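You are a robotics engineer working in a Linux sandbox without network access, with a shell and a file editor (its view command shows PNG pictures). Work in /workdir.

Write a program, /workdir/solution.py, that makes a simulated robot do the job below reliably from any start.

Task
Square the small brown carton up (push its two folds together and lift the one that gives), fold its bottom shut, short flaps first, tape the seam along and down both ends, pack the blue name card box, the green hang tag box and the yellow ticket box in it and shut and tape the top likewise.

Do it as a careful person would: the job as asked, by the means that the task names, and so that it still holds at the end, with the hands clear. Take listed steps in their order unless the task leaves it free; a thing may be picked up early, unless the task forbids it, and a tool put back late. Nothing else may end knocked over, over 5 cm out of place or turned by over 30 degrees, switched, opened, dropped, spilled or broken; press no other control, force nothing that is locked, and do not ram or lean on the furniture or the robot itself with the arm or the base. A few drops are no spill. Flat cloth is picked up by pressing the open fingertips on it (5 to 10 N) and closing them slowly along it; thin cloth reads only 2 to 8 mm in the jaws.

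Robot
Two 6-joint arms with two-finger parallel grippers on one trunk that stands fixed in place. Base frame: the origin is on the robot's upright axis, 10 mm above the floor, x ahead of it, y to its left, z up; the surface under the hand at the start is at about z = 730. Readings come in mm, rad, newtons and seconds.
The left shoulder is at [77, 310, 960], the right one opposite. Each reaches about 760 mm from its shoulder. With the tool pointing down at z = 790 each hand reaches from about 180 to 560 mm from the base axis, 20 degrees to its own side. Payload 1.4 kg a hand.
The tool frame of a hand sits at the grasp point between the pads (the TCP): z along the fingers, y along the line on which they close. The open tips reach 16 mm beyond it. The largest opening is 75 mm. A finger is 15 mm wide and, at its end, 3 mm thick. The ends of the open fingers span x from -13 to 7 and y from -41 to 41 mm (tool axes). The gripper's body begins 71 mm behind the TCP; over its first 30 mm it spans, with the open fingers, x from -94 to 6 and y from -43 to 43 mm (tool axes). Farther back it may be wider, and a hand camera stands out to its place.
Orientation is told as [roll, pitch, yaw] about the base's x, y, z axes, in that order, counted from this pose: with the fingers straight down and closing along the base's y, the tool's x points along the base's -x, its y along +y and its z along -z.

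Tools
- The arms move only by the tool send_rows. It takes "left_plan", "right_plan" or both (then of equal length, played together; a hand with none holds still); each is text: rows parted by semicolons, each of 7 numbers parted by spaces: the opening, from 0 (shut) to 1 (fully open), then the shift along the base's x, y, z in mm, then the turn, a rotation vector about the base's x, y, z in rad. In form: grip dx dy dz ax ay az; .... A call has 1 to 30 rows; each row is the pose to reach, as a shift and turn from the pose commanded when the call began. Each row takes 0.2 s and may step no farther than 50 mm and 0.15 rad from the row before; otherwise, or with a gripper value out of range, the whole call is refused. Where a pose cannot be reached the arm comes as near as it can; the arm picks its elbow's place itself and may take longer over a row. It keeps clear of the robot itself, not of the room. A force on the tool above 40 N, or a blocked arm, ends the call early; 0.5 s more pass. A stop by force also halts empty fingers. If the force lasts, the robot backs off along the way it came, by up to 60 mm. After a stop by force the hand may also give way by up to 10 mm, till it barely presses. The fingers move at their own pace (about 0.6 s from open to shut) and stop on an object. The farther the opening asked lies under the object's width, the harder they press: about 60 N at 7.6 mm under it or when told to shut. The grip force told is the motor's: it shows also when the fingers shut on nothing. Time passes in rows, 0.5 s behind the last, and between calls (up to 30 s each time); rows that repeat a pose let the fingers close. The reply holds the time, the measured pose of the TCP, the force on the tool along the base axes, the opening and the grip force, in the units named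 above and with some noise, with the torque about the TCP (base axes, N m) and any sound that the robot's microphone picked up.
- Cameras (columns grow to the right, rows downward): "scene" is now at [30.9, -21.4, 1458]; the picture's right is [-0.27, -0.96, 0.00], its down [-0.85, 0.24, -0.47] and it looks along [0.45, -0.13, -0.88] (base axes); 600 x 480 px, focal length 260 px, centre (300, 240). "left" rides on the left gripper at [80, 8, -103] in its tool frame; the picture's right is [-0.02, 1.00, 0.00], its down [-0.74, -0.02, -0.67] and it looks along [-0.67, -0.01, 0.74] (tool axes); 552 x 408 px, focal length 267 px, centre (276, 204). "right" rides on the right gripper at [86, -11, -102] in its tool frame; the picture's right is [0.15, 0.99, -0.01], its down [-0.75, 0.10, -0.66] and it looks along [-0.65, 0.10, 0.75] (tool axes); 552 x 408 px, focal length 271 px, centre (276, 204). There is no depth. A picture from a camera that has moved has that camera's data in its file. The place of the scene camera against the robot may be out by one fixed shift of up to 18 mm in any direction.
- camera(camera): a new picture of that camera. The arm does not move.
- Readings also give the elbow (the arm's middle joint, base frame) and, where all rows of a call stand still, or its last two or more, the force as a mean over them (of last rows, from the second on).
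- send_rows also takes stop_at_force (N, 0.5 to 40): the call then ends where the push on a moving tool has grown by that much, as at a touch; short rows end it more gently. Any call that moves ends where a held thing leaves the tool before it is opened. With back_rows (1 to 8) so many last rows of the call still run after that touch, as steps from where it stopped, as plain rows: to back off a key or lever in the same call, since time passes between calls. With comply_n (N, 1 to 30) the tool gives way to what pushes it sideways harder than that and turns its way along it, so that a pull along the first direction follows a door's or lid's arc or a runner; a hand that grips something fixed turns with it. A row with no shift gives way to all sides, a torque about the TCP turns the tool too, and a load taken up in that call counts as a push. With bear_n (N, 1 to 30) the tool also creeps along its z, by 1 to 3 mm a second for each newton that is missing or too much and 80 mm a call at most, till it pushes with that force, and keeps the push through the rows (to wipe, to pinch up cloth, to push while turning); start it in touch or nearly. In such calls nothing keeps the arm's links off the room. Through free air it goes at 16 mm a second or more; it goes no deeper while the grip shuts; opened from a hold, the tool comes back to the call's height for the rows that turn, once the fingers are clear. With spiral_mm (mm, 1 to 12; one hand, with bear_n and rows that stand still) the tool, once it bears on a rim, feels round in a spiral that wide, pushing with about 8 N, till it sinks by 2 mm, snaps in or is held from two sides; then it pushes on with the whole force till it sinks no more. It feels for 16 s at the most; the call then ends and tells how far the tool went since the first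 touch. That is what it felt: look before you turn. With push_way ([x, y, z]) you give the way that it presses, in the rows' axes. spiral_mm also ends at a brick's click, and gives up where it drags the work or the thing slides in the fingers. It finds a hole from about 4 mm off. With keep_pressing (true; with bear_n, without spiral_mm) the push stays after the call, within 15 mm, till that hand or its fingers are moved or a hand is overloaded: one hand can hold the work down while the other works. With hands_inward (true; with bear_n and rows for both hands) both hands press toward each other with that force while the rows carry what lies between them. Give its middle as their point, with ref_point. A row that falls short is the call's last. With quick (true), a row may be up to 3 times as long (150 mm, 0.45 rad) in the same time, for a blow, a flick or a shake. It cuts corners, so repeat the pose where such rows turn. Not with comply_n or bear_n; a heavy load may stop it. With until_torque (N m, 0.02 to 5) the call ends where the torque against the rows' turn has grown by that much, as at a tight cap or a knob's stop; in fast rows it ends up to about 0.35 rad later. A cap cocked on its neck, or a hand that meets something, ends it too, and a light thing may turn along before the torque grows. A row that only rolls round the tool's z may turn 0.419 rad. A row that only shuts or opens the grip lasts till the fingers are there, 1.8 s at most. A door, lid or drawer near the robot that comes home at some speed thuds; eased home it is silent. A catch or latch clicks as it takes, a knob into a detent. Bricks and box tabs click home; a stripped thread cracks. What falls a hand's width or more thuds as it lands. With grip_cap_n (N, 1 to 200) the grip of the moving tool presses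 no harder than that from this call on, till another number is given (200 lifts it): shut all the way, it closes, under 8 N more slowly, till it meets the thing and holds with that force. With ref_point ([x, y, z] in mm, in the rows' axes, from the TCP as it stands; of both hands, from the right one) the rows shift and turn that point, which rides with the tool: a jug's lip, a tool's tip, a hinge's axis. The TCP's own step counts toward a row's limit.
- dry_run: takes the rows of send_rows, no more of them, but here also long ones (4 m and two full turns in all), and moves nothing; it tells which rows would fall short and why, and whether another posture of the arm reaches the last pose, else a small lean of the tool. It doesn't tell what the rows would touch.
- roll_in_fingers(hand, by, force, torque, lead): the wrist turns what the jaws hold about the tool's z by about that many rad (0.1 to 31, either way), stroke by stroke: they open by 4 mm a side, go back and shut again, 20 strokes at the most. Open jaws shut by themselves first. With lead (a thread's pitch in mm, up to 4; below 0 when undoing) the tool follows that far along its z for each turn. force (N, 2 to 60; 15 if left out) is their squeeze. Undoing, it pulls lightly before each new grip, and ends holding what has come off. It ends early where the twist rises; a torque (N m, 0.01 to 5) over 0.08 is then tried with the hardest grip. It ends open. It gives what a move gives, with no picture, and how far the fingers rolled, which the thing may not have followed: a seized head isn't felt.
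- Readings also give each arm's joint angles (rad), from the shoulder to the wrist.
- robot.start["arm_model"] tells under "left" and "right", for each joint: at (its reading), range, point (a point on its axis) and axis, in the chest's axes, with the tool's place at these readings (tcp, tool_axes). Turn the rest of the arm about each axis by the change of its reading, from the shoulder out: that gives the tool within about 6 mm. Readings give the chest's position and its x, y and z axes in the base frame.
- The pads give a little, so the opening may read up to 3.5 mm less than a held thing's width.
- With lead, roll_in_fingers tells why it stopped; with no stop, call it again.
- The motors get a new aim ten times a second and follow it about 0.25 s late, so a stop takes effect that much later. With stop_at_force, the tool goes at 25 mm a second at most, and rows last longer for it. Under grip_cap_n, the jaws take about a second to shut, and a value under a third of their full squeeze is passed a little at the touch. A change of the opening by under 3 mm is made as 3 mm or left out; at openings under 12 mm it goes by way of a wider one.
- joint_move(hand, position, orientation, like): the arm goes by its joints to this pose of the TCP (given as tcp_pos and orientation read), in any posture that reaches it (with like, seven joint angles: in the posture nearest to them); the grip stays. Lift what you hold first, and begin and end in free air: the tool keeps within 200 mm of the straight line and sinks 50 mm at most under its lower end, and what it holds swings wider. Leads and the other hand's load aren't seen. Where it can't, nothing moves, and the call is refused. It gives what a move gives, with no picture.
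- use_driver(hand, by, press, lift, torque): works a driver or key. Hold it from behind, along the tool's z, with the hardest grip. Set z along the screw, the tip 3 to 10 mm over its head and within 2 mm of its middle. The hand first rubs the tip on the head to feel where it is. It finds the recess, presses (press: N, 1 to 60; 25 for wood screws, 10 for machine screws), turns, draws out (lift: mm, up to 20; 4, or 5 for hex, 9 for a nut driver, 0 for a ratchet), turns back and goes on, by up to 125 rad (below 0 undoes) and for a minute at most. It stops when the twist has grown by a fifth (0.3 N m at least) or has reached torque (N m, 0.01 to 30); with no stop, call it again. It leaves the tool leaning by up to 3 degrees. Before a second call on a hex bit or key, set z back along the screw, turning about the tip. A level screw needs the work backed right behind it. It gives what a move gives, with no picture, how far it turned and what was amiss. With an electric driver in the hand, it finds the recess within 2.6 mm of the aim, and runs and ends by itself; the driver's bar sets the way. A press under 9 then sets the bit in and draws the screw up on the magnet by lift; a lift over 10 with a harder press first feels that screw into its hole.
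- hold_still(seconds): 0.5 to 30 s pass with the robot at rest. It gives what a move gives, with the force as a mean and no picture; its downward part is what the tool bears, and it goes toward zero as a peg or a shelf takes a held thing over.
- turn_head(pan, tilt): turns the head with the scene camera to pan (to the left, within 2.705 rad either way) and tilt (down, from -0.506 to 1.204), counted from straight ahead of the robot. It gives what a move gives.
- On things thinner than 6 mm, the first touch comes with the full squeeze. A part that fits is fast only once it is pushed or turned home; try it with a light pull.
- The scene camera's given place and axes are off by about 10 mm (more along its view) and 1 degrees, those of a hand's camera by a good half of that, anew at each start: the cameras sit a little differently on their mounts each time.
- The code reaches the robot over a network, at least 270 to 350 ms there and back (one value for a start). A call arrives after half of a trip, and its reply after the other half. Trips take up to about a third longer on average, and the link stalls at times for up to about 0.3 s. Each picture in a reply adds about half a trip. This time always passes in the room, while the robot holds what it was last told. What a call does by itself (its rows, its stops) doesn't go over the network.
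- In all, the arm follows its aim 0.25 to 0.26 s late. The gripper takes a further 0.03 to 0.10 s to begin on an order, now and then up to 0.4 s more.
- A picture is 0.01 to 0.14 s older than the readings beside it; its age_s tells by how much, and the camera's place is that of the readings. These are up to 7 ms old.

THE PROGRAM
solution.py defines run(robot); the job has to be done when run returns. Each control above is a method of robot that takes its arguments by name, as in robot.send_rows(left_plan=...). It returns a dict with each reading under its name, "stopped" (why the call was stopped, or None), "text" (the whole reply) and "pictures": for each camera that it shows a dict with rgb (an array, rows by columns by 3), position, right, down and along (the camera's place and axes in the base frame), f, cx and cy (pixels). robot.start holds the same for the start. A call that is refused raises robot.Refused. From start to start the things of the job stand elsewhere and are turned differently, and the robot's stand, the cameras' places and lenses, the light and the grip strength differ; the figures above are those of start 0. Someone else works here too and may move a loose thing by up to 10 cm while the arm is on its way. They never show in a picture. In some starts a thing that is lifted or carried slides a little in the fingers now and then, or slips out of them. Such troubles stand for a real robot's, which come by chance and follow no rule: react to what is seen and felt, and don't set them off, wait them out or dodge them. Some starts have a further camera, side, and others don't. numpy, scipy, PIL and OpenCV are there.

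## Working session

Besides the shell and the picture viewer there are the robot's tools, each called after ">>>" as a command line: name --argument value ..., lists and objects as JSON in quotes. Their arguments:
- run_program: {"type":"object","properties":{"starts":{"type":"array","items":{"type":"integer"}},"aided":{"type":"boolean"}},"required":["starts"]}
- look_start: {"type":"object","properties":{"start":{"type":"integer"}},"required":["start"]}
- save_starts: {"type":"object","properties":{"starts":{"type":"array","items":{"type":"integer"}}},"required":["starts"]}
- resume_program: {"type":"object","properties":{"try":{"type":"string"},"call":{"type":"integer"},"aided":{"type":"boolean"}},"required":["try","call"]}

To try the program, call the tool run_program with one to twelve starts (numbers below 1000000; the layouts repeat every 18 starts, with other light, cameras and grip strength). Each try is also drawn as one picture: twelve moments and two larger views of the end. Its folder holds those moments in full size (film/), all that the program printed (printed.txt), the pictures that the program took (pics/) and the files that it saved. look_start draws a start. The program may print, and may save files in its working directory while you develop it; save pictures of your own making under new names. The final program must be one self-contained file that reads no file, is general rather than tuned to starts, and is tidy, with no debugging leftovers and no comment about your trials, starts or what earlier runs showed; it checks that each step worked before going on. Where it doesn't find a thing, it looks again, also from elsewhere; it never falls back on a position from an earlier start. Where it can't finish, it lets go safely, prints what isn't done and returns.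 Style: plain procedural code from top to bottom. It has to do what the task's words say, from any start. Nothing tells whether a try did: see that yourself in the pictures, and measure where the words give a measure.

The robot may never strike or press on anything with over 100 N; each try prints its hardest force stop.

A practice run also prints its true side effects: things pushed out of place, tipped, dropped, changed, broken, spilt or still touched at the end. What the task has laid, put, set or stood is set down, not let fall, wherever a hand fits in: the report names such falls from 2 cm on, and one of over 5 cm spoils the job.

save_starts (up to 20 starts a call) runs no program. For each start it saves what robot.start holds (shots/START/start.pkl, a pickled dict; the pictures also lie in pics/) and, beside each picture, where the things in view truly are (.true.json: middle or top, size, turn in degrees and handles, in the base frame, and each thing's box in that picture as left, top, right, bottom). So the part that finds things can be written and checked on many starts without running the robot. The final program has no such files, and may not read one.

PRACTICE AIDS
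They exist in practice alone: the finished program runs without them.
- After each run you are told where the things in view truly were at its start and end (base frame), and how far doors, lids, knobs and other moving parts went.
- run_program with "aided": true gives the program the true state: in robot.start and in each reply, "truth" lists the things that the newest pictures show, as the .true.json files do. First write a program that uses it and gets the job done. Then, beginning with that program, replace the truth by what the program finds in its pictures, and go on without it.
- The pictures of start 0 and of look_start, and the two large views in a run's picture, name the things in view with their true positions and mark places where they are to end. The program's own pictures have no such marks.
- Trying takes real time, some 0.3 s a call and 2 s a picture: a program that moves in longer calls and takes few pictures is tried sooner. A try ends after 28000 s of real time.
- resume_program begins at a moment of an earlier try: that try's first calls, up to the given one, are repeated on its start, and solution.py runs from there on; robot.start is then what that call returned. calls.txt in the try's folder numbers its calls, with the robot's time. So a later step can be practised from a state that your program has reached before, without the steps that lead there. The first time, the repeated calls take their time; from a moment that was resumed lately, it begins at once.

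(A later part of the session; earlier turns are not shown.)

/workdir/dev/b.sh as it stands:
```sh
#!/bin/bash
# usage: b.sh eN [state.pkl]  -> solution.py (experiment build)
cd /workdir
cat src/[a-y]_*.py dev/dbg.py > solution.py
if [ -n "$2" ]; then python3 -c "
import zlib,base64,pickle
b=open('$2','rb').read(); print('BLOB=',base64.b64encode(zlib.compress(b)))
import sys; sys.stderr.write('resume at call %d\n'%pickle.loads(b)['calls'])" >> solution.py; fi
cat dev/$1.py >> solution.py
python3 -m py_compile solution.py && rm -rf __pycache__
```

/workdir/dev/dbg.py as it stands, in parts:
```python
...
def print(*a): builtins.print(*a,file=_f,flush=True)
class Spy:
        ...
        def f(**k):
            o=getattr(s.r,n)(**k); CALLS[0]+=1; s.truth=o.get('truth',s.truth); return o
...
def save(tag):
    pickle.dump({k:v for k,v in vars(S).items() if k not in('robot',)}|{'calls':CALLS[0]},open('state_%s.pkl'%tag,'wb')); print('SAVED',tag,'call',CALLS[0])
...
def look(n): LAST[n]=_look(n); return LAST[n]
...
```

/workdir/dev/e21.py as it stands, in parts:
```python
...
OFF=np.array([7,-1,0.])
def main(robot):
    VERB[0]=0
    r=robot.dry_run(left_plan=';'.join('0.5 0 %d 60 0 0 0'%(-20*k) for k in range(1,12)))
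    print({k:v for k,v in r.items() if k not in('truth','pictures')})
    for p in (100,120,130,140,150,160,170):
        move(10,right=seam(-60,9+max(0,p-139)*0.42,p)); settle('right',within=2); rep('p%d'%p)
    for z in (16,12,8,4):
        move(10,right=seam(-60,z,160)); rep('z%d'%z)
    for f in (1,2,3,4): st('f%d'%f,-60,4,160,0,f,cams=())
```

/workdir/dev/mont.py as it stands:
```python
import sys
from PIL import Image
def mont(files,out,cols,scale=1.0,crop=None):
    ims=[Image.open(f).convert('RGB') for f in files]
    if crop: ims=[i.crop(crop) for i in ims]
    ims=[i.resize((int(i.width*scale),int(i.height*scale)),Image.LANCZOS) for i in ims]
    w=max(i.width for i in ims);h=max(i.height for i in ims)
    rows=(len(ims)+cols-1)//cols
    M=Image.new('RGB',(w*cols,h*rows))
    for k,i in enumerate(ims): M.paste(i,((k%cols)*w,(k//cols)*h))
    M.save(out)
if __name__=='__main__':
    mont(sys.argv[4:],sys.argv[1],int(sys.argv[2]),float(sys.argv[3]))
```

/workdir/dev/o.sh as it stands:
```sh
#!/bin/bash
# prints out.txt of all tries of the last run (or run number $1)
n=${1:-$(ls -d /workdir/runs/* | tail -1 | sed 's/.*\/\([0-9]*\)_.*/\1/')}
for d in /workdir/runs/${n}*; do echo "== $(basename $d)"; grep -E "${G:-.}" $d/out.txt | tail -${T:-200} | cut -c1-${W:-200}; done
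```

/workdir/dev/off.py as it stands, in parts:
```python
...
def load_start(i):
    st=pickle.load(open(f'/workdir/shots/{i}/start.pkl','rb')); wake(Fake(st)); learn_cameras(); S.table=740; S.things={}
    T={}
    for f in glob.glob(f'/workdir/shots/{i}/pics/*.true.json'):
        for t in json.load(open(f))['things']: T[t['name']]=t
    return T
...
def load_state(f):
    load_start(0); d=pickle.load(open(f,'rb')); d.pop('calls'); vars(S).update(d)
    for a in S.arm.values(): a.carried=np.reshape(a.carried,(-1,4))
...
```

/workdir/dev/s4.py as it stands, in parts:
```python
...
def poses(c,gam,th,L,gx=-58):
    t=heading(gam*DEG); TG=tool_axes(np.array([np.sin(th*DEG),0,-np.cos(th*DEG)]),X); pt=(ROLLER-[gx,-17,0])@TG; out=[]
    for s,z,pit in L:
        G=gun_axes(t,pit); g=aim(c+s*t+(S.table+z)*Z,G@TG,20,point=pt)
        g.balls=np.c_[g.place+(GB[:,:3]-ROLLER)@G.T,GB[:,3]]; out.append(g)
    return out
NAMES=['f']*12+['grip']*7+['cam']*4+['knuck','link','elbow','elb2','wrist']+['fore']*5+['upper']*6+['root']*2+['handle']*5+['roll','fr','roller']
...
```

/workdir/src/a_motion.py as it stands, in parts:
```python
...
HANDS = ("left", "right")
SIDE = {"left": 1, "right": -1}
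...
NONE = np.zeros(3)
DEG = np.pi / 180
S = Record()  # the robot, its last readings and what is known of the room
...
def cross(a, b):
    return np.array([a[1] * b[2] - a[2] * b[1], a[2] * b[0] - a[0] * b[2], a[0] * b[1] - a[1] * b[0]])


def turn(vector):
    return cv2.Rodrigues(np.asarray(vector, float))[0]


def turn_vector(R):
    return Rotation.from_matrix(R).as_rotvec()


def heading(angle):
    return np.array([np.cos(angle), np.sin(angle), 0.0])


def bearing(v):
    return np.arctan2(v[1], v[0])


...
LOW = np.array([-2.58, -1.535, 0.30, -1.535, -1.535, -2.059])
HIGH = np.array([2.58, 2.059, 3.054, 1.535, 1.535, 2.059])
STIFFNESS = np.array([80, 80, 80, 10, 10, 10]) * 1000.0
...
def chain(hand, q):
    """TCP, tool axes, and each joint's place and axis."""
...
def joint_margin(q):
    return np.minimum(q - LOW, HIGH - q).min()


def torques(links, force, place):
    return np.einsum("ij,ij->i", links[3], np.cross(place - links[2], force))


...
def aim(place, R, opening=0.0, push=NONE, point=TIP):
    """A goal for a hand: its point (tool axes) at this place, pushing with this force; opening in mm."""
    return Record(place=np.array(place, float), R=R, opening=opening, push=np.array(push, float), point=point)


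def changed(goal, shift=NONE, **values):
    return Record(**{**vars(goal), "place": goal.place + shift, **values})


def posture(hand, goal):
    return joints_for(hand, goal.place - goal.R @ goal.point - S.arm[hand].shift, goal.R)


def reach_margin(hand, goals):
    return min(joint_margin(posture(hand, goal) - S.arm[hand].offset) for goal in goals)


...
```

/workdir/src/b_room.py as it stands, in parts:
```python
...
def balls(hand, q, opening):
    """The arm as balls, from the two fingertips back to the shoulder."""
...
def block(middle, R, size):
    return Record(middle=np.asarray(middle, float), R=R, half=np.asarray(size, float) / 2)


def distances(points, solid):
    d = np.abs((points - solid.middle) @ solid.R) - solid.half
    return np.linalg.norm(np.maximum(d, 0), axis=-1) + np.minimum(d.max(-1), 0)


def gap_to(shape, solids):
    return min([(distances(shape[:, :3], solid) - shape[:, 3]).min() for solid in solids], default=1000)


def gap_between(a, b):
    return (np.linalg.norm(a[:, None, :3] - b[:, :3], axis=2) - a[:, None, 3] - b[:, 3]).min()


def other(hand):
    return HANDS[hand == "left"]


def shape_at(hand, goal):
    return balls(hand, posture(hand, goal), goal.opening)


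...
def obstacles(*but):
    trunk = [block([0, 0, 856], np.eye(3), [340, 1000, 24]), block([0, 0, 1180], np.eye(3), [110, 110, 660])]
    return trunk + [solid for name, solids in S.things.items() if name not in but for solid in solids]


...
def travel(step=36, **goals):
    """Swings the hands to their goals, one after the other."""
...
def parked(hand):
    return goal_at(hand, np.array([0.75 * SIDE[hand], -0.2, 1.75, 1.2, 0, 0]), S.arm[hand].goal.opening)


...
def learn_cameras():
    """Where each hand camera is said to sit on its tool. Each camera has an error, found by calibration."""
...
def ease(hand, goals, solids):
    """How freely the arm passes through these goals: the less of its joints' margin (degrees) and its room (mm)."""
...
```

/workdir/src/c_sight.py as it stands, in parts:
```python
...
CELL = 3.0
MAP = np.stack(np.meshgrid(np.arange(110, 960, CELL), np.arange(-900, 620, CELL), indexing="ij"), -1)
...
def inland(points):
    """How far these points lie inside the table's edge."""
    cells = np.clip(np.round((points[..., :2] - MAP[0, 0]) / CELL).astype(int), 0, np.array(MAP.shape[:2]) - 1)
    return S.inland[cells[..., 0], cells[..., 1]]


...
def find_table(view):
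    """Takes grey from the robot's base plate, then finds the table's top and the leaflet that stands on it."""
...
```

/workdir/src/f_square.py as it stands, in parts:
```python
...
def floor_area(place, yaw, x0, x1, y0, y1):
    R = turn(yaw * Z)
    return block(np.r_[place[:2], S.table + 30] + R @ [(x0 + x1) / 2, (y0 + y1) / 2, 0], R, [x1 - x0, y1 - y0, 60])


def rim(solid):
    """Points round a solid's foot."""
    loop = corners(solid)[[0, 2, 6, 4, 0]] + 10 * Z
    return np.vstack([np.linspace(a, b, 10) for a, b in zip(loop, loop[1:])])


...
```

```bash
cd /workdir && cat > dev/s5.py <<'EOF'
exec(open('dev/s4.py').read().split("def job")[0])
rng=np.random.default_rng(1); trunk=obstacles(*S.things); S.things={}
PK={h:posture(h,parked(h)) for h in HANDS}
def gap(ql,qr,ol,orr): return gap_between(balls('left',ql,ol),balls('right',qr,orr))
def okq(h,q): return joint_margin(q)>0.06 and q[2]>0.5 and gap_to(balls(h,q,40)[:-8],trunk)>35 and gap_between(balls(h,q,40)[:-16],balls(h,q,40)[-8:])>30
def rand_pose(h,c):
    az=bearing(c-[60,300*SIDE[h],0]); R=chain(h,[az,0,np.pi/2,rng.uniform(0.5,1.9),rng.uniform(-.9,.9),rng.uniform(-2,2)])[1]
    return posture(h,aim(c,R))
def make(kind):
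    c=np.array([rng.uniform(380,520),rng.uniform(-140,20),0]); H=rng.choice([165,98])
    if kind<0.55: qr=posture('right',poses(c,rng.uniform(80,125),rng.uniform(-10,10),[(125,H-rng.uniform(0,80),rng.uniform(10,60))])[0]); orr=22
    elif kind<0.7: qr=posture('right',poses(c,rng.uniform(80,110),0,[(rng.uniform(-80,0),H+12,80)])[0]); orr=22
    else: qr=rand_pose('right',c+[0,-50,S.table+H]); orr=22
    ql=rand_pose('left',c+[rng.uniform(-50,50),rng.uniform(-30,80),S.table+H]); ol=22
    if not okq('right',qr) or not okq('left',ql) or not -20<gap(ql,qr,ol,orr)<70: return
    W=np.array([1,1,1,2,2,3.]); g=np.array([gap(ql+0.02*e,qr,ol,orr)-gap(ql-0.02*e,qr,ol,orr) for e in np.eye(6)])/0.04
    d=W*g/(g@(W*g)); g0=gap(ql,qr,ol,orr); line=[ql+d*(x-g0) for x in np.linspace(85,-35,21)]
    if not all(okq('left',q) for q in line[::5]) or gap(line[0],qr,ol,orr)<55: return
    for _ in range(10):
        hi=line[0].copy(); hi[1:4]=rng.uniform(-0.6,0.1),rng.uniform(1.0,1.6),line[0][3]; hi0=hi.copy(); hi0[0]=0.75
        L=list(np.linspace(PK['left'],hi0,5)[1:])+[(hi0+hi)/2,hi]+list(np.linspace(hi,line[0],5)[1:-1])+line
        R=list(np.linspace(PK['right'],qr,7)[1:])+[qr]*24
        if all(okq('left',a) and okq('right',b) and gap(a,b,ol,orr)>54 for a,b in list(zip(L,R))[:10]): return np.array([L,R])
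Q=[]
while len(Q)<420:
    k=rng.random(); q=None
    while q is None: q=make(k)
    Q.append(q)
Q=np.round(np.array(Q)*1000).astype(np.int16); np.save('dev/q5.npy',Q)
import zlib,base64
open('dev/e22.py','w').write('QB=%r\n'%base64.b64encode(zlib.compress(Q.tobytes()))+'''
def main(robot):
    import zlib,base64
    VERB[0]=0; learn_cameras(); S.table=740.; S.things={}
    travel(**{h:changed(parked(h),opening=22) for h in HANDS}); save('park')
    Q=np.frombuffer(zlib.decompress(base64.b64decode(QB)),np.int16).reshape(-1,2,30,6)/1000
    for i,q in enumerate(Q):
        plans={}
        for h,path in zip(HANDS,q):
            p0,R0=S.arm[h].command
            plans[h+'_plan']=';'.join(' '.join('%.5f'%v for v in (22/75,*(p-p0),*turn_vector(R@R0.T))) for x in path for p,R in [chain(h,x)[:2]])
        try: t=robot.dry_run(**plans)['text']
        except robot.Refused as e: t='REFUSED '+str(e)
        print(i,t.replace('\\n',' | '))
''')
EOF
time python3 dev/s5.py && dev/b.sh e22
```

```text
real	0m43.891s
user	0m43.731s
sys	0m0.091s
```

>>> run_program --starts '[4]' --aided true

```text
start 4: the program ran to its end; ended at 136 s after 422 calls; force stops 0; side effects: none; picture: runs/048_start4/film.png
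truly, at the start (base frame, mm): small brown carton middle [332.0, -135.0, 739.0], turned -93.0 degrees; blue name card box middle [216.0, 116.0, 753.0], turned -56.0 degrees; small brown carton inside top [293.0, -133.0, 810.0], turned -93.0 degrees; green hang tag box middle [467.0, 128.0, 753.0], turned -155.0 degrees; yellow ticket box middle [349.0, 198.0, 753.0], turned 151.0 degrees; small brown carton left wall middle [334.0, -95.0, 745.0], turned to 2.0 degrees (shut 90.0, open 0.0); small brown carton left bottom flap middle [257.0, -91.0, 745.0], turned to 0.0 degrees (shut 90.0, open 0.0); small brown carton front bottom flap middle [251.0, -131.0, 739.0], turned to 0.0 degrees (shut 90.0, open 0.0); small brown carton left top flap middle [412.0, -100.0, 745.0], turned to 0.0 degrees (shut 90.0, open 0.0); small brown carton front top flap middle [413.0, -140.0, 739.0], turned to 0.0 degrees (shut 90.0, open 0.0); small brown carton back wall middle [324.0, -275.0, 747.0], turned to 178.0 degrees (shut 90.0, open 0.0); small brown carton back bottom flap middle [243.0, -270.0, 747.0], turned to 0.0 degrees (shut 90.0, open 0.0); small brown carton back top flap middle [405.0, -280.0, 747.0], turned to 0.0 degrees (shut 90.0, open 0.0); leaflet middle [698.0, -227.0, 870.0], turned -92.0 degrees
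truly, at the end (base frame, mm): small brown carton middle [332.0, -135.0, 739.0], turned -93.0 degrees; blue name card box middle [216.0, 116.0, 753.0], turned -56.0 degrees; small brown carton inside top [293.0, -133.0, 810.0], turned -93.0 degrees; green hang tag box middle [467.0, 128.0, 753.0], turned -155.0 degrees; yellow ticket box middle [349.0, 198.0, 753.0], turned 151.0 degrees; red tape gun middle [333.0, -542.0, 766.0], turned 7.0 degrees; small brown carton back bottom flap middle [243.0, -270.0, 747.0], turned to 0.0 degrees (shut 90.0, open 0.0); small brown carton back wall middle [324.0, -275.0, 747.0], turned to 178.0 degrees (shut 90.0, open 0.0); small brown carton back top flap middle [405.0, -280.0, 747.0], turned to 0.0 degrees (shut 90.0, open 0.0)
truly, parts that move: small brown carton left wall turns from 90 (shut) to 0 (open) degrees: 2 at the start, 2 to 2 on the way, 2 at the end; small brown carton left bottom flap turns from 90 (shut) to 0 (open) degrees: 0 at the start, 0 to 0 on the way, 0 at the end; small brown carton front bottom flap turns from 90 (shut) to 0 (open) degrees: 0 at the start, 0 to 0 on the way, 0 at the end; small brown carton left top flap turns from 90 (shut) to 0 (open) degrees: 0 at the start, 0 to 0 on the way, 0 at the end; small brown carton front top flap turns from 90 (shut) to 0 (open) degrees: 0 at the start, 0 to 0 on the way, 0 at the end; small brown carton back wall turns from 90 (shut) to 0 (open) degrees: 178 at the start, 178 to 178 on the way, 178 at the end; small brown carton back bottom flap turns from 90 (shut) to 0 (open) degrees: 0 at the start, 0 to 0 on the way, 0 at the end; small brown carton back top flap turns from 90 (shut) to 0 (open) degrees: 0 at the start, 0 to 0 on the way,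 0 at the end
```

```bash
cd /workdir && W=2000 T=1000 dev/o.sh | sed -E 's/[0-9.]+/N/g; s/(N, )+//g' | sort | uniq -c | sort -rn | head -12 | cut -c1-330
```

```text
    261 N left hand would fall short: row N (row N: the arm would meet the other arm; short by N mm and N rad; another posture of the arm reaches the last pose)
    116 N every row is in reach
     15 N left hand would fall short: row N (row N: the arm can't take that pose from this posture; short by N mm and N rad; another posture of the arm reaches the last pose)
     14 N left hand would fall short: row N (row N: joint N at its end (N is at the shoulder); short by N mm and N rad; another posture of the arm reaches the last pose)
     13 N left hand would fall short: row N (row N: the arm is stretched; short by N mm and N rad; another posture of the arm reaches the last pose)
      1 SAVED park call N
      1 N right hand would fall short: row N (row N: joint N at its end (N is at the shoulder); short by N mm and N rad; another posture of the arm reaches the last pose)
      1 == N_startN
```

```bash
cd /workdir && cat > dev/s6.py <<'EOF'
exec(open('dev/s4.py').read().split("def job")[0])
import re,collections
load_state('runs/048_start4/state_park.pkl')
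Q=np.load('dev/q5.npy')/1000; HIT=[]; FREE=[]
for l in open('runs/048_start4/out.txt'):
    if not l[0].isdigit(): continue
    i=int(l.split()[0]); L,R=Q[i]
    m=re.search(r'\(row (\d+): (.*?); short by ([\d.]+) mm and ([\d.]+) rad',l)
    if not m: FREE+=[(q,R[-1]) for q in L[9::4]]; continue
    k=int(m[1])-1
    if k<9: continue
    FREE+=[(q,R[-1]) for q in L[9:k-1:4]]
    if 'other arm' in m[2]:
        d=np.linalg.norm(chain('left',L[k])[0]-chain('left',L[k-1])[0]); f=np.clip(float(m[3])/max(d,1e-3),0,1)
        HIT.append((L[k]+(L[k-1]-L[k])*f*0.7,R[-1]))
if __name__=='__main__':
  D=collections.defaultdict(list)
  for a,b in HIT:
    s,t=balls('left',a,22),balls('right',b,22); d=np.linalg.norm(s[:,None,:3]-t[:,:3],axis=2)-s[:,None,3]-t[:,3]; i,j=np.unravel_index(d.argmin(),d.shape); D[NAMES[i],NAMES[j]].append(round(d.min()))
  for k,v in sorted(D.items(),key=lambda x:-len(x[1])): print(k,sorted(v))
EOF
python3 dev/s6.py | cut -c1-220
```

```text
('elbow', 'knuck') [-2, -1, -1, -1, -1, -1, -1, 2, 2, 2, 2, 3, 3, 4, 4, 5, 5, 5, 5, 5, 5, 6, 8, 9, 9, 9, 9, 10, 10, 10, 11, 11, 11, 11, 14, 16, 16, 17]
('knuck', 'f') [-7, -7, -7, -6, -5, -2, -2, -1, -1, -1, -1, -1, -1, 0, 0, 0, 0, 1, 1, 1, 1, 2, 3, 5, 5, 5, 5, 11, 11, 15, 18]
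('fore', 'fore') [-2, -1, 4, 9, 10, 10, 12, 12, 13, 15, 15, 15, 16, 16, 17, 17, 17, 17, 20, 21, 23, 23, 27, 29, 29, 31, 35, 78]
('fore', 'f') [-1, 2, 3, 4, 4, 5, 6, 7, 7, 8, 8, 8, 9, 10, 11, 11, 11, 15, 15, 17, 19]
('fore', 'knuck') [2, 5, 5, 5, 5, 6, 6, 6, 7, 7, 7, 8, 8, 8, 9, 11, 13, 14, 15, 21, 22]
('upper', 'knuck') [5, 5, 5, 6, 6, 7, 7, 8, 10, 10, 11, 11, 11, 11, 11, 11, 11, 11, 16]
('wrist', 'f') [-3, -2, -2, 3, 3, 4, 4, 4, 5, 5, 8, 11, 14]
('elbow', 'fore') [-3, -2, 5, 9, 13, 17, 17, 17, 20, 26, 32]
('elbow', 'f') [-3, -2, 2, 4, 5, 5, 9, 11]
('fore', 'elb2') [-10, 5, 11, 11, 16, 17, 28, 70]
('fore', 'grip') [3, 4, 5, 8, 9, 9]
('wrist', 'fore') [15, 16, 23, 39, 52]
('grip', 'f') [-15, -4, 0, 4, 11]
('knuck', 'grip') [3, 4, 8, 8]
('cam', 'knuck') [-15, -2, 7, 7]
('wrist', 'grip') [-2, -1, 3, 12]
('cam', 'cam') [-28, -13, -1]
('elbow', 'grip') [-7, -3, 2]
('fore', 'wrist') [5, 10]
('wrist', 'knuck') [18, 19]
('wrist', 'cam') [-1, 0]
('knuck', 'cam') [-3, 15]
('f', 'grip') [-18, -17]
('grip', 'knuck') [-13, -8]
('fore', 'link') [6, 7]
('f', 'f') [-17, -14]
('elb2', 'f') [26]
('wrist', 'elb2') [83]
('grip', 'fore') [64]
('elbow', 'wrist') [9]
('grip', 'elb2') [6]
('cam', 'grip') [11]
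('grip', 'grip') [-17]
('grip', 'cam') [-15]
('upper', 'link') [2]
('elbow', 'link') [11]
('knuck', 'knuck') [-1]
('link', 'f') [4]
('cam', 'f') [7]
```

```bash
cd /workdir && sed -i 's/if k<9: continue/if k<10: continue/' dev/s6.py && cat > dev/s7.py <<'EOF'
__name__='x'
exec(open('dev/s6.py').read())
def frames(h,q):
    p,R,at,ax=chain(h,q); left=ax[1]; ahead=cross(left,Z); F=[]
    for o,a in ((at[1],q[1]),(at[2],q[1]+q[2]),(at[3],q[1]+q[2]+q[3])):
        d=np.sin(a)*ahead+np.cos(a)*Z; F.append((o,np.column_stack([d,left,cross(d,left)])))
    F.append((p,R)); return np.array([f[0] for f in F]),np.array([f[1] for f in F])
q=np.array([0,0.2,1.5,0.5,0,0]); o,A=frames('left',q); b=balls('left',q,22)
link={'upper':0,'elbow':0,'elb2':1,'fore':1,'wrist':1,'link':2,'knuck':2}
idx=[i for i,n in enumerate(NAMES[:41]) if n in link]; K=np.array([link[NAMES[i]] for i in idx])
P0=np.array([np.r_[(b[i,:3]-o[k])@A[k],b[i,3]] for i,k in zip(idx,K)])
def prep(D): return [(np.array([frames(h,d[j])[0] for d in D]),np.array([frames(h,d[j])[1] for d in D]),np.array([balls(h,d[j],22)[:23] for d in D])) for j,h in enumerate(HANDS)]
def gaps(P,DD):
    sh=[np.concatenate([T,np.concatenate([o[:,K]+np.einsum('nkij,kj->nki',A[:,K],P[:,:3]),np.broadcast_to(P[:,3:],(len(o),len(P),1))],2)],1) for o,A,T in DD]
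    return (np.linalg.norm(sh[0][:,:,None,:3]-sh[1][:,None,:,:3],axis=3)-sh[0][:,:,None,3]-sh[1][:,None,:,3]).min((1,2))
H=prep(HIT); F=prep(FREE); g=gaps(P0,F); F=[[x[g<35] for x in f] for f in F]
print(np.percentile(gaps(P0,H),[0,5,25,50,75,95,100]))
def res(x):
    P=P0+x.reshape(P0.shape); return np.r_[(gaps(P,H)-8)/3,np.minimum(gaps(P,F)-8,0)/3,x/8]
r=least_squares(res,np.zeros(P0.size),loss='soft_l1',max_nfev=25); P=P0+r.x.reshape(P0.shape)
for i,k,a,c in zip(idx,K,P0,P): print(NAMES[i],k,a.round(),c.round())
print(np.percentile(gaps(P,H),[0,5,25,50,75,95,100]))
EOF
time python3 dev/s7.py
```

```text
[-27.68  -7.15   1.65   6.46  11.2   23.27  70.18]
knuck 2 [74.  0. 55. 38.] [65.  7. 72. 31.]
link 2 [37.  0. 30. 35.] [37.  2. 30. 34.]
elbow 0 [264.   0.   0.  55.] [277. -21.  10.  50.]
elb2 1 [ 0.  0. 60. 52.] [19. -7. 55. 53.]
wrist 1 [245.   0.  60.  44.] [242.  -0.  61.  39.]
fore 1 [41.  0. 60. 38.] [41.  0. 60. 38.]
fore 1 [82.  0. 60. 38.] [49. -3. 91. 36.]
fore 1 [122.   0.  60.  38.] [112.   1.  53.  31.]
fore 1 [163.   0.  60.  38.] [174.  -1.  62.  43.]
fore 1 [204.   0.  60.  38.] [210.  -5.  58.  38.]
upper 0 [ 0.  0.  0. 42.] [ 0. -0. -0. 42.]
upper 0 [53.  0.  0. 42.] [53. -0.  0. 42.]
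upper 0 [106.   0.   0.  42.] [106.   1.  -1.  43.]
upper 0 [158.   0.   0.  42.] [160.  -1.   8.  36.]
upper 0 [211.   0.   0.  42.] [224. -10.   3.  43.]
upper 0 [264.   0.   0.  42.] [267.  21.   8.  41.]
[-27.68  -1.57   5.44   7.69   9.47  15.53  56.96]
real	0m58.481s
user	0m53.928s
sys	0m6.693s
```

```bash
cd /workdir && cat > dev/s8.py <<'EOF'
exec(open('dev/off.py').read())
out={}
for i in range(18):
    T=load_start(i); v=look('scene'); S.table=T['small brown carton']['centre'][2]-2 if 'small brown carton' in T else 740
    try: find_table(v)
    except Failed as e: print(e)
    L=T.get('leaflet'); G=T.get('red tape gun')
    edge=[MAP[np.argmax(S.inland[:,int((y+900)/CELL)]>0),0,0] for y in (-300,0,200)]
    ys=[MAP[0,f(np.flatnonzero(S.inland[int((500-110)/CELL)]>0)),1] for f in (np.min,np.max)]
    print(i,'z%.0f'%S.table,'edge',np.round(edge),'y',np.round(ys),'leaf',L and (np.round(L['centre'][:2]),round(L['yaw']+90)),'gun',G and (np.round(G['centre'][:2]),round(G['yaw'])),'carton',np.round(T['small brown carton']['centre'][:2]),round(T['small brown carton']['yaw']))
EOF
python3 dev/s8.py | sed 's/array//g; s/\.//g'
```

```text
Traceback (most recent call last):
  File "/workdir/dev/s8.py", line 10, in <module>
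    print(i,'z%.0f'%S.table,'edge',np.round(edge),'y',np.round(ys),'leaf',L and (np.round(L['centre'][:2]),round(L['yaw']+90)),'gun',G and (np.round(G['centre'][:2]),round(G['yaw'])),'carton',np.round(T['small brown carton']['centre'][:2]),round(T['small brown carton']['yaw']))
                                                                                                                                                                                                         ~^^^^^^^^^^^^^^^^^^^^^^
KeyError: 'small brown carton'
```

```bash
cd /workdir && sed -i "s/,'carton',np.round.*/)/" dev/s8.py && python3 dev/s8.py | sed 's/array//g; s/\.//g'
```

```text
0 z740 edge [206 209 215] y [-543  429] leaf (([ 718, -192]), -12) gun None
1 z740 edge [320 299 287] y [-657  423] leaf None gun None
2 z733 edge [233 236 239] y [-546  459] leaf (([ 680, -180]), 6) gun None
the leaflet is not seen
3 z738 edge [305 278 263] y [-591  423] leaf None gun None
the leaflet is not seen
4 z737 edge [236 200 200] y [-534  411] leaf (([ 698, -227]), -2) gun None
the leaflet is not seen
5 z736 edge [242 227 221] y [-507  492] leaf None gun None
6 z742 edge [200 200 200] y [-603  438] leaf (([ 712, -190]), 6) gun None
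7 z749 edge [269 287 296] y [-573  414] leaf None gun None
8 z738 edge [236 206 203] y [-480  522] leaf (([681, -78]), 11) gun None
9 z740 edge [281 314 335] y [-645  327] leaf None gun None
10 z740 edge [200 200 200] y [-474  558] leaf None gun None
11 z742 edge [200 200 200] y [-585  417] leaf None gun (([ 457, -535]), -6)
12 z740 edge [218 212 209] y [-459  369] leaf (([ 703, -302]), -2) gun (([ 365, -610]), 34)
13 z740 edge [209 206 206] y [-678  360] leaf (([ 696, -351]), -3) gun (([ 385, -640]), 32)
14 z740 edge [278 296 308] y [-771  357] leaf None gun None
15 z741 edge [242 248 254] y [-660  336] leaf None gun (([ 438, -609]), -27)
16 z748 edge [332 302 284] y [-618  408] leaf None gun None
17 z736 edge [263 284 299] y [-600  450] leaf (([ 720, -277]), -21) gun (([ 483, -583]), 52)
```

```bash
cd /workdir && cat > dev/s9.py <<'EOF'
exec(open('dev/s4.py').read().split("def job")[0])
trunk=obstacles(*S.things)
def cmd(h,g,push,w=0):
    q=posture(h,g); L=chain(h,q); e=torques(L,push,g.place)
    if w: e=e+torques(L,w*Z,g.balls[5,:3]*.6+g.balls[4,:3]*.4)
    return q+e/STIFFNESS
def right_part(c,gam,th,gx,pl):
    t=heading(gam*DEG); e=99
    for H in (165,98):
        L=((-125,H-55,80),(-125,H+12,80),(-40,H+12,75),(40,H+12,60),(130,H+10,pl),(125,H-8,pl),(125,H-70,pl+10),(128,H-70,56)); F=[6*t,NONE,-12*Z,-8*Z,NONE,-6*t,-6*t,-6*t]
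        G=poses(c,gam,th,L,gx); Qs=[cmd('right',g,f,4.5) for g,f in zip(G,F)]
        e=min(e,ease('right',G,trunk),min(joint_margin(q) for q in Qs)/DEG)
        if H==165: sh=np.vstack([balls('right',q,22) for q in Qs[5:]+[cmd('right',G[5],NONE,4.5)]]); gun=np.vstack([g.balls for g in G[5:]])
    return e,sh,gun
def left_part(c,gam,v,sh,gun):
    t=heading(gam*DEG); g=aim(c+v[0]*t+v[1]*cross(t,Z)+(S.table+165)*Z,chain('left',[-0.7,0,np.pi/2,*v[2:]])[1]); q=cmd('left',g,-10*Z)
    return min(gap_between(balls('left',q,0),sh),gap_between(shape_at('left',g),gun)+20,4*(min(joint_margin(q),reach_margin('left',[g,changed(g,60*Z)]))/DEG-5)+30,300*(-g.R[2,2]-0.6)+30)
def job(a):
    x,need=a; lo=np.array([-200,70,-12,5,-80,-50,0.6,-.9,-2]); hi=np.array([100,115,15,42,80,50,2,.9,2]); rng=np.random.default_rng(0)
    def f(v,full=False):
        c=np.array([x,v[0],0.]); e,sh,gun=right_part(c,v[1],v[2],-50,v[3]); g=left_part(c,v[1],v[4:],sh,gun)
        return (e,g) if full else g+10*min(0,e-need)
    best=None
    for r in (-1.5,0,1.5):
        v=np.array([-60,92,0,30,20,0,1.2,0,r]); s=f(v)
        for k in range(500):
            w=np.clip(v+rng.normal(0,1,9)*(hi-lo)*0.12*(1-k/520)*(rng.random(9)<0.5),lo,hi); u=f(w)
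            if u>s: v,s=w,u
        if best is None or s>best[0]: best=s,v
    return x,need,np.round(f(best[1],True)),best[1].round(1)
with Pool() as P:
    for r in P.map(job,[(x,n) for x in (400,440,480,520) for n in (6,14)]): print(*r)
EOF
time python3 dev/s9.py
```

```text
400 6 [ 7. 26.] [-64.6  86.1  -2.   27.1  20.4  -6.6   1.1   0.2  -0.7]
400 14 [13. 11.] [-22.   96.3  -0.1  30.5  14.8 -13.3   0.9   0.2  -0.4]
440 6 [ 8. 25.] [-53.2  93.   -2.2  22.6  -8.8 -26.6   1.1   0.2  -1. ]
440 14 [14. 21.] [-60.5  91.9   0.3  28.1   6.3 -14.3   1.1   0.2  -1. ]
480 6 [ 6. 24.] [-14.3 102.1  -4.7  16.2 -11.7 -31.6   1.2  -0.    1.9]
480 14 [14. 18.] [-26.5 100.9  -1.   25.1  -1.9 -30.5   1.2  -0.1   1.8]
520 6 [ 6. 18.] [ 11.2 105.6  -6.7  26.6   1.6 -21.5   1.2   0.2   1.8]
520 14 [14. 11.] [-23.5 102.7  -2.6  26.4  45.  -23.    1.2   0.2   1.3]
real	0m46.964s
user	1m31.724s
sys	0m0.074s
```

```bash
cd /workdir && cat > dev/s10.py <<'EOF'
exec(open('dev/s4.py').read().split("def job")[0])
trunk=obstacles(*S.things)
def cmd(h,g,push,w=0):
    q=posture(h,g); L=chain(h,q); e=torques(L,push,g.place)
    if w: e=e+torques(L,w*Z,g.balls[5,:3]*.6+g.balls[4,:3]*.4)
    return q+e/STIFFNESS
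def leaf(foot):
    slant=turn(20*DEG*Y); return [block(np.array([foot,-150,S.table])+slant@[10,0,145],slant,[20,560,290])]
def gun_part(h,c,gam,th,gx,pl,edge):
    t=heading(gam*DEG); e=99; LF=leaf(edge+410); ph=[]
    for H in (165,98):
        L=((-125,H-55,80),(-125,H+12,80),(-70,H+12,80),(40,H+12,60),(130,H+10,pl),(125,H-8,pl),(125,H-68,pl),(128,H-68,57)); F=[6*t,NONE,-12*Z,-8*Z,NONE,-6*t,-6*t,-6*t]
        G=poses(c,gam,th,L,gx); Qs=[cmd(h,g,f,4.5) for g,f in zip(G,F)]; B=[balls(h,q,22) for q in Qs]
        e=min(e,reach_margin(h,G)/DEG,min(joint_margin(q) for q in Qs)/DEG,min(gap_to(b[:-8],trunk)-20 for b in B)/2,min(gap_to(g.balls,LF+trunk)-10 for g in G)/2,min(gap_between(np.vstack([g.balls,b[:-16]]),b[-8:])-10 for g,b in zip(G,B))/2)
        if H==165: ph=[(np.vstack(B[a:b]),np.vstack([g.balls for g in G[a:b]])) for a,b in ((0,3),(5,8))]
    ex=113*abs(t[0])+73*abs(t[1]); e=min(e,(c[0]-ex-edge)/1+5,(edge+410-c[0]-ex)/2)
    return e,ph
def hold_part(h,c,gam,v,sh,gun,f):
    t=heading(gam*DEG); g=aim(c+v[0]*t+v[1]*cross(t,Z)+(S.table+165)*Z,chain(h,[-0.7*SIDE[h],0,np.pi/2,*v[2:]])[1]); q=cmd(h,g,-f*Z)
    return min(gap_between(balls(h,q,0),sh),gap_between(shape_at(h,g),gun)+15,3*(min(joint_margin(q),reach_margin(h,[g,changed(g,60*Z)]))/DEG)+20,300*(-g.R[2,2]-0.6)+30)
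def job(a):
    h,edge=a; lo=np.array([330,-200,125 if h=='right' else 0,-20,15,-80,-50,0.6,-.9,-2,0,0.6,-.9,-2]); hi=np.array([600,200,200 if h=='right' else 80,35,42,80,50,2,.9,2,70,2,.9,2]); rng=np.random.default_rng(0)
    def f(v,full=False):
        c=np.r_[v[:2],0.]; e,ph=gun_part(h,c,v[2],v[3],-52,v[4],edge); g=hold_part(other(h),c,v[2],v[5:10],*ph[1],12); g1=hold_part(other(h),c,v[2],np.r_[v[10],0,v[11:]],*ph[0],17)
        return (e,g,g1) if full else min(e,(g-20)/3,(g1-20)/3)+0.02*(e+g/3+g1/3)
    best=None
    for r in (-1.2,1.2):
        v=np.array([edge+220,0,150,8,40,0,0,1.2,0,r,40,1.2,0,0] if h=='right' else [edge+200,0,45,0,40,0,20,1.2,.3,r,40,1.2,.5,0]); v=np.clip(v,lo,hi); s=f(v)
        for k in range(900):
            w=np.clip(v+rng.normal(0,1,len(v))*(hi-lo)*0.12*(1-k/940)*(rng.random(len(v))<0.35),lo,hi); u=f(w)
            if u>s: v,s=w,u
        if best is None or s>best[0]: best=s,v
    return h,edge,np.round(f(best[1],True)),best[1].round(1)
if __name__=='__main__':
  with Pool() as P:
    for r in P.map(job,[(h,e) for h in HANDS for e in (175,240,310,380)]): print(*r)
EOF
time python3 dev/s10.py
```

```text
left 175 [13. 88. 59.] [395.8  68.7  34.6   0.7  41.8   7.8  43.3   1.    0.1  -1.4  23.1   1.1   0.7  -0. ]
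left 240 [ 14. 116.  61.] [406.5  27.8  27.7   2.6  38.1 -80.   42.9   1.1   0.    1.4  58.6   1.    0.6   0.1]
left 310 [ 17. 100.  68.] [456.1  22.4  29.9   0.6  36.1 -10.2  40.4   1.1   0.3   1.9  63.    1.1   0.5   2. ]
left 380 [  7. 122.  36.] [517.8 -96.6  34.3 -11.4  39.7 -43.8  48.6   1.1  -0.1   1.6  33.6   1.1   0.5   2. ]
right 175 [ 0. 20. 79.] [450.7  18.5 135.4 -10.9  41.9  12.1  38.2   1.1  -0.3   1.   57.8   1.2   0.5   1.9]
right 240 [ 11.  66. 115.] [ 475.4 -115.6  145.3    9.8   42.   -15.4   34.9    1.    -0.6   -2.    63.     1.1    0.    -1.5]
right 310 [ 17.  78. 110.] [497.6  -6.2 162.6  15.1  42.  -35.2  35.5   1.   -0.3  -2.   55.9   1.1  -0.1  -1.7]
right 380 [ 13.  59. 108.] [518.3  71.7 160.9   7.1  41.9  21.7  49.1   0.9  -0.5  -0.4  64.7   1.   -0.1   1.4]
real	1m2.565s
user	2m3.684s
sys	0m0.081s
```

```bash
cd /workdir && ls runs/013_start30/pics runs/014_start30/pics runs/036_start22/pics | tr '\n' ' ' | sed 's/[0-9a-z_]*.json//g'
```

```text
runs/013_start30/pics:  000_left.png  000_right.png  000_scene.png  003_scene.png  008_right.png  013_right.png  015_right.png  020_right.png  021_scene.png  runs/014_start30/pics:  000_left.png  000_right.png  000_scene.png  003_scene.png  008_right.png  013_right.png  015_right.png  020_right.png  021_scene.png  026_scene.png  027_right.png  029_left.png  036_left.png  038_left.png  041_scene.png  042_right.png  044_scene.png  045_right.png  046_left.png  048_scene.png  049_right.png  051_scene.png  052_right.png  054_right.png  057_right.png  059_right.png  061_right.png  064_scene.png  065_right.png  066_left.png  069_scene.png  070_right.png  071_left.png  runs/036_start22/pics:  168_scene.png  175_scene.png  177_scene.png  180_scene.png  190_scene.png  204_scene.png  213_scene.png  215_scene.png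  217_scene.png  219_scene.png  221_scene.png  223_scene.png  225_scene.png  227_scene.png  236_scene.png  244_scene.png  245_right.png  246_left.png 
```

```bash
cd /workdir && python3 -c "
import sys; sys.path.insert(0,'dev')
from mont import mont
mont(['runs/014_start30/pics/'+n+'.png' for n in ('008_right','013_right','015_right','029_left','036_left','038_left')],'dev/m1.png',3,0.9,None)"
```

```text
(no output)
```

View /workdir/dev/m1.png

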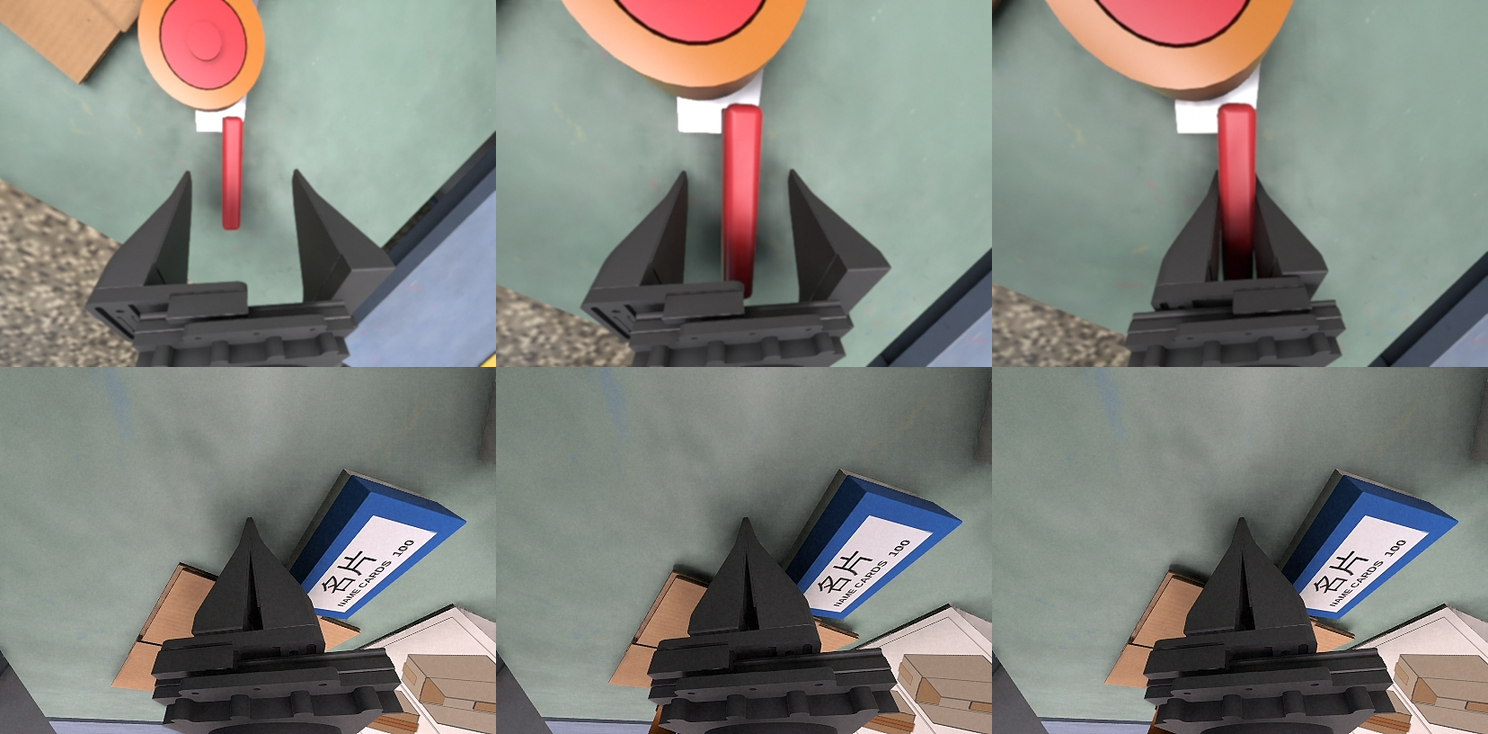

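```bash
cd /workdir
cat > dev/s11.py <<'EOF'
__name__='x'
exec(open('dev/s10.py').read())
LAY={2:(680,-180,6,236),8:(681,-78,11,190),4:(698,-227,-2,190),6:(712,-190,6,200),13:(696,-351,-3,200),0:(718,-192,-12,210),9:(800,-250,-7,325),1:(800,-200,5,310)}
def gun_part(h,c,gam,th,gx,pl,lay,p1):
    x,y,a,edge=LAY[lay]; R=turn(a*DEG*Z); foot=np.array([x,y,S.table])-96*R[:,0]; slant=R@turn(20*DEG*Y); LF=[block(foot+slant@[10,0,145],slant,[20,425,290])]
    t=heading(gam*DEG); E={}; ph=[]
    def low(k,v): E[k]=min(E.get(k,99),v)
    for H in (165,98):
        L=((-125,H-55,p1),(-125,H+12,p1),(-70,H+12,p1),(40,H+12,60),(130,H+10,pl),(125,H-8,pl),(125,H-62,pl),(128,H-62,57)); F=[6*t,NONE,-12*Z,-8*Z,NONE,-6*t,-6*t,-6*t]
        G=poses(c,gam,th,L,gx); Qs=[cmd(h,g,f,4.5) for g,f in zip(G,F)]; B=[balls(h,q,22) for q in Qs]
        for q in Qs+[posture(h,g) for g in G]: m=np.minimum(q-LOW,HIGH-q)/DEG; m[2]=min((q[2]-0.45)/DEG/2,(HIGH[2]-q[2])/DEG*1.5); low('j%d'%m.argmin(),m.min())
        low('trunk',min(gap_to(b[:-8],trunk)-15 for b in B)/2); low('leaf',min(gap_to(np.vstack([g.balls,b]),LF)-5 for g,b in zip(G,B))/2); low('guntr',min(gap_to(g.balls,trunk)-5 for g in G)/2); low('self',min(gap_between(np.vstack([g.balls,b[:-16]]),b[-8:])-10 for g,b in zip(G,B))/2)
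        if H==165: ph=[(np.vstack(B[a:b]),np.vstack([g.balls for g in G[a:b]])) for a,b in ((0,3),(5,8))]
    P=rim(floor_area(c,gam*DEG,-114,114,-74,74)); low('edge',P[:,0].min()-edge); low('cleaf',distances(P,LF[0]).min()/2)
    return E,ph
def job(a):
    h='right'; lay,p1=a; lo=np.array([330,-200,125,-20,15,-80,-50,0.6,-.9,-2,0,0.6,-.9,-2]); hi=np.array([600,160,210,35,42,80,50,2,.9,2,70,2,.9,2]); rng=np.random.default_rng(0)
    def f(v,full=False):
        c=np.r_[v[:2],0.]; E,ph=gun_part(h,c,v[2],v[3],-52,v[4],lay,p1); e=min(E.values()); g=hold_part(other(h),c,v[2],v[5:10],*ph[1],12); g1=hold_part(other(h),c,v[2],np.r_[v[10],0,v[11:]],*ph[0],17)
        return ({k:round(x) for k,x in E.items() if x<e+4},round(g),round(g1)) if full else min(e,(g-20)/3,(g1-20)/3)+0.01*(sum(min(x,25) for x in E.values())+g/3+g1/3)
    best=None
    for v in ([450,90,180,10,42,0,-20,1.2,0,0,40,1.2,0,0],[460,20,155,10,42,0,20,1.2,0,-1,40,1.2,0,0]):
        v=np.array(v,float); s=f(v)
        for k in range(800):
            w=np.clip(v+rng.normal(0,1,len(v))*(hi-lo)*0.1*(1-k/840)*(rng.random(len(v))<0.4),lo,hi); u=f(w)
            if u>s: v,s=w,u
        if best is None or s>best[0]: best=s,v
    return lay,p1,f(best[1],True),best[1][:10].round(1)
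with Pool() as P:
    for r in P.map(job,[(l,p) for l in LAY for p in (80,68)]): print(*r)
EOF
sed -i "s/^__name__='x'//; s/exec(open('dev\/s10.py').read())/exec(open('dev\/s10.py').read().split('def job(a)')[0])/" dev/s11.py; time python3 dev/s11.py
```

```text
2 80 ({'j2': 5, 'j3': 6, 'trunk': 5, 'leaf': 6, 'cleaf': 9}, 80, 119) [443.5 115.8 175.    5.6  42.  -30.5  14.4   1.   -0.3   0.1]
2 68 ({'j2': 11, 'j3': 11, 'trunk': 11, 'cleaf': 14}, 63, 99) [447.8 122.2 180.1  10.6  42.  -15.  -44.2   1.1  -0.5   0.8]
8 80 ({'j2': 7, 'trunk': 7, 'leaf': 7, 'j3': 7, 'cleaf': 9}, 60, 59) [ 438.8 -121.1  149.8    7.9   42.   -39.5   32.8    0.9   -0.5    0.8]
8 68 ({'j2': 8, 'trunk': 8, 'cleaf': 8}, 53, 90) [ 445.5 -154.9  153.8   24.1   42.    -1.8   35.5    1.    -0.6    0.8]
4 80 ({'j2': 9, 'j3': 9, 'trunk': 9, 'leaf': 9}, 71, 91) [451.3  75.6 172.    8.8  42.  -38.8   4.8   0.9  -0.4  -0.2]
4 68 ({'j2': 13, 'j3': 15, 'trunk': 13}, 59, 80) [450.9  66.  180.9  14.8  42.   13.6 -28.9   1.2  -0.6   0.5]
6 80 ({'j2': 7, 'trunk': 7, 'leaf': 7}, 41, 97) [436.9 -92.4 155.4   9.4  42.   34.3  50.    1.3  -0.4   1. ]
6 68 ({'j2': 13, 'j3': 13, 'trunk': 13, 'leaf': 14, 'cleaf': 16}, 63, 81) [451.3  88.9 179.6  13.1  42.   18.7  -3.    1.1  -0.6  -0. ]
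13 80 ({'j2': 14, 'j3': 14, 'trunk': 14, 'leaf': 17}, 63, 88) [477.4   3.6 163.4  11.8  42.   -8.2  47.3   1.2  -0.1   0.1]
13 68 ({'j2': 20, 'j3': 20, 'trunk': 20, 'leaf': 23, 'cleaf': 23}, 83, 82) [492.6   2.5 165.1  15.9  42.  -58.1  50.    1.   -0.3   0.8]
0 80 ({'j2': 11, 'j3': 12, 'trunk': 12, 'leaf': 12}, 71, 89) [464.2  40.6 168.1  10.6  42.  -42.6  -1.3   0.9  -0.3   0. ]
0 68 ({'j2': 17, 'j3': 18, 'trunk': 17, 'leaf': 17}, 87, 80) [477.   32.2 171.2  15.5  42.  -51.6  39.6   1.   -0.4   0.9]
9 80 ({'j2': 16, 'trunk': 16, 'j3': 17}, 66, 103) [486.2 -33.9 159.4  13.4  42.  -30.5   4.2   0.9  -0.4   0.1]
9 68 ({'j2': 20, 'trunk': 20, 'j3': 20}, 80, 82) [492.6  -0.6 165.1  16.3  42.  -59.1  48.7   1.   -0.3   0.8]
1 80 ({'j2': 16, 'trunk': 16, 'j3': 16}, 68, 106) [483.6 -37.6 159.6  13.4  42.    3.   48.5   1.   -0.5   0.3]
1 68 ({'j2': 20, 'trunk': 20, 'j3': 20}, 80, 82) [492.6  -0.6 165.1  16.3  42.  -59.1  48.7   1.   -0.3   0.8]
real	1m48.254s
user	3m34.958s
sys	0m0.060s
```

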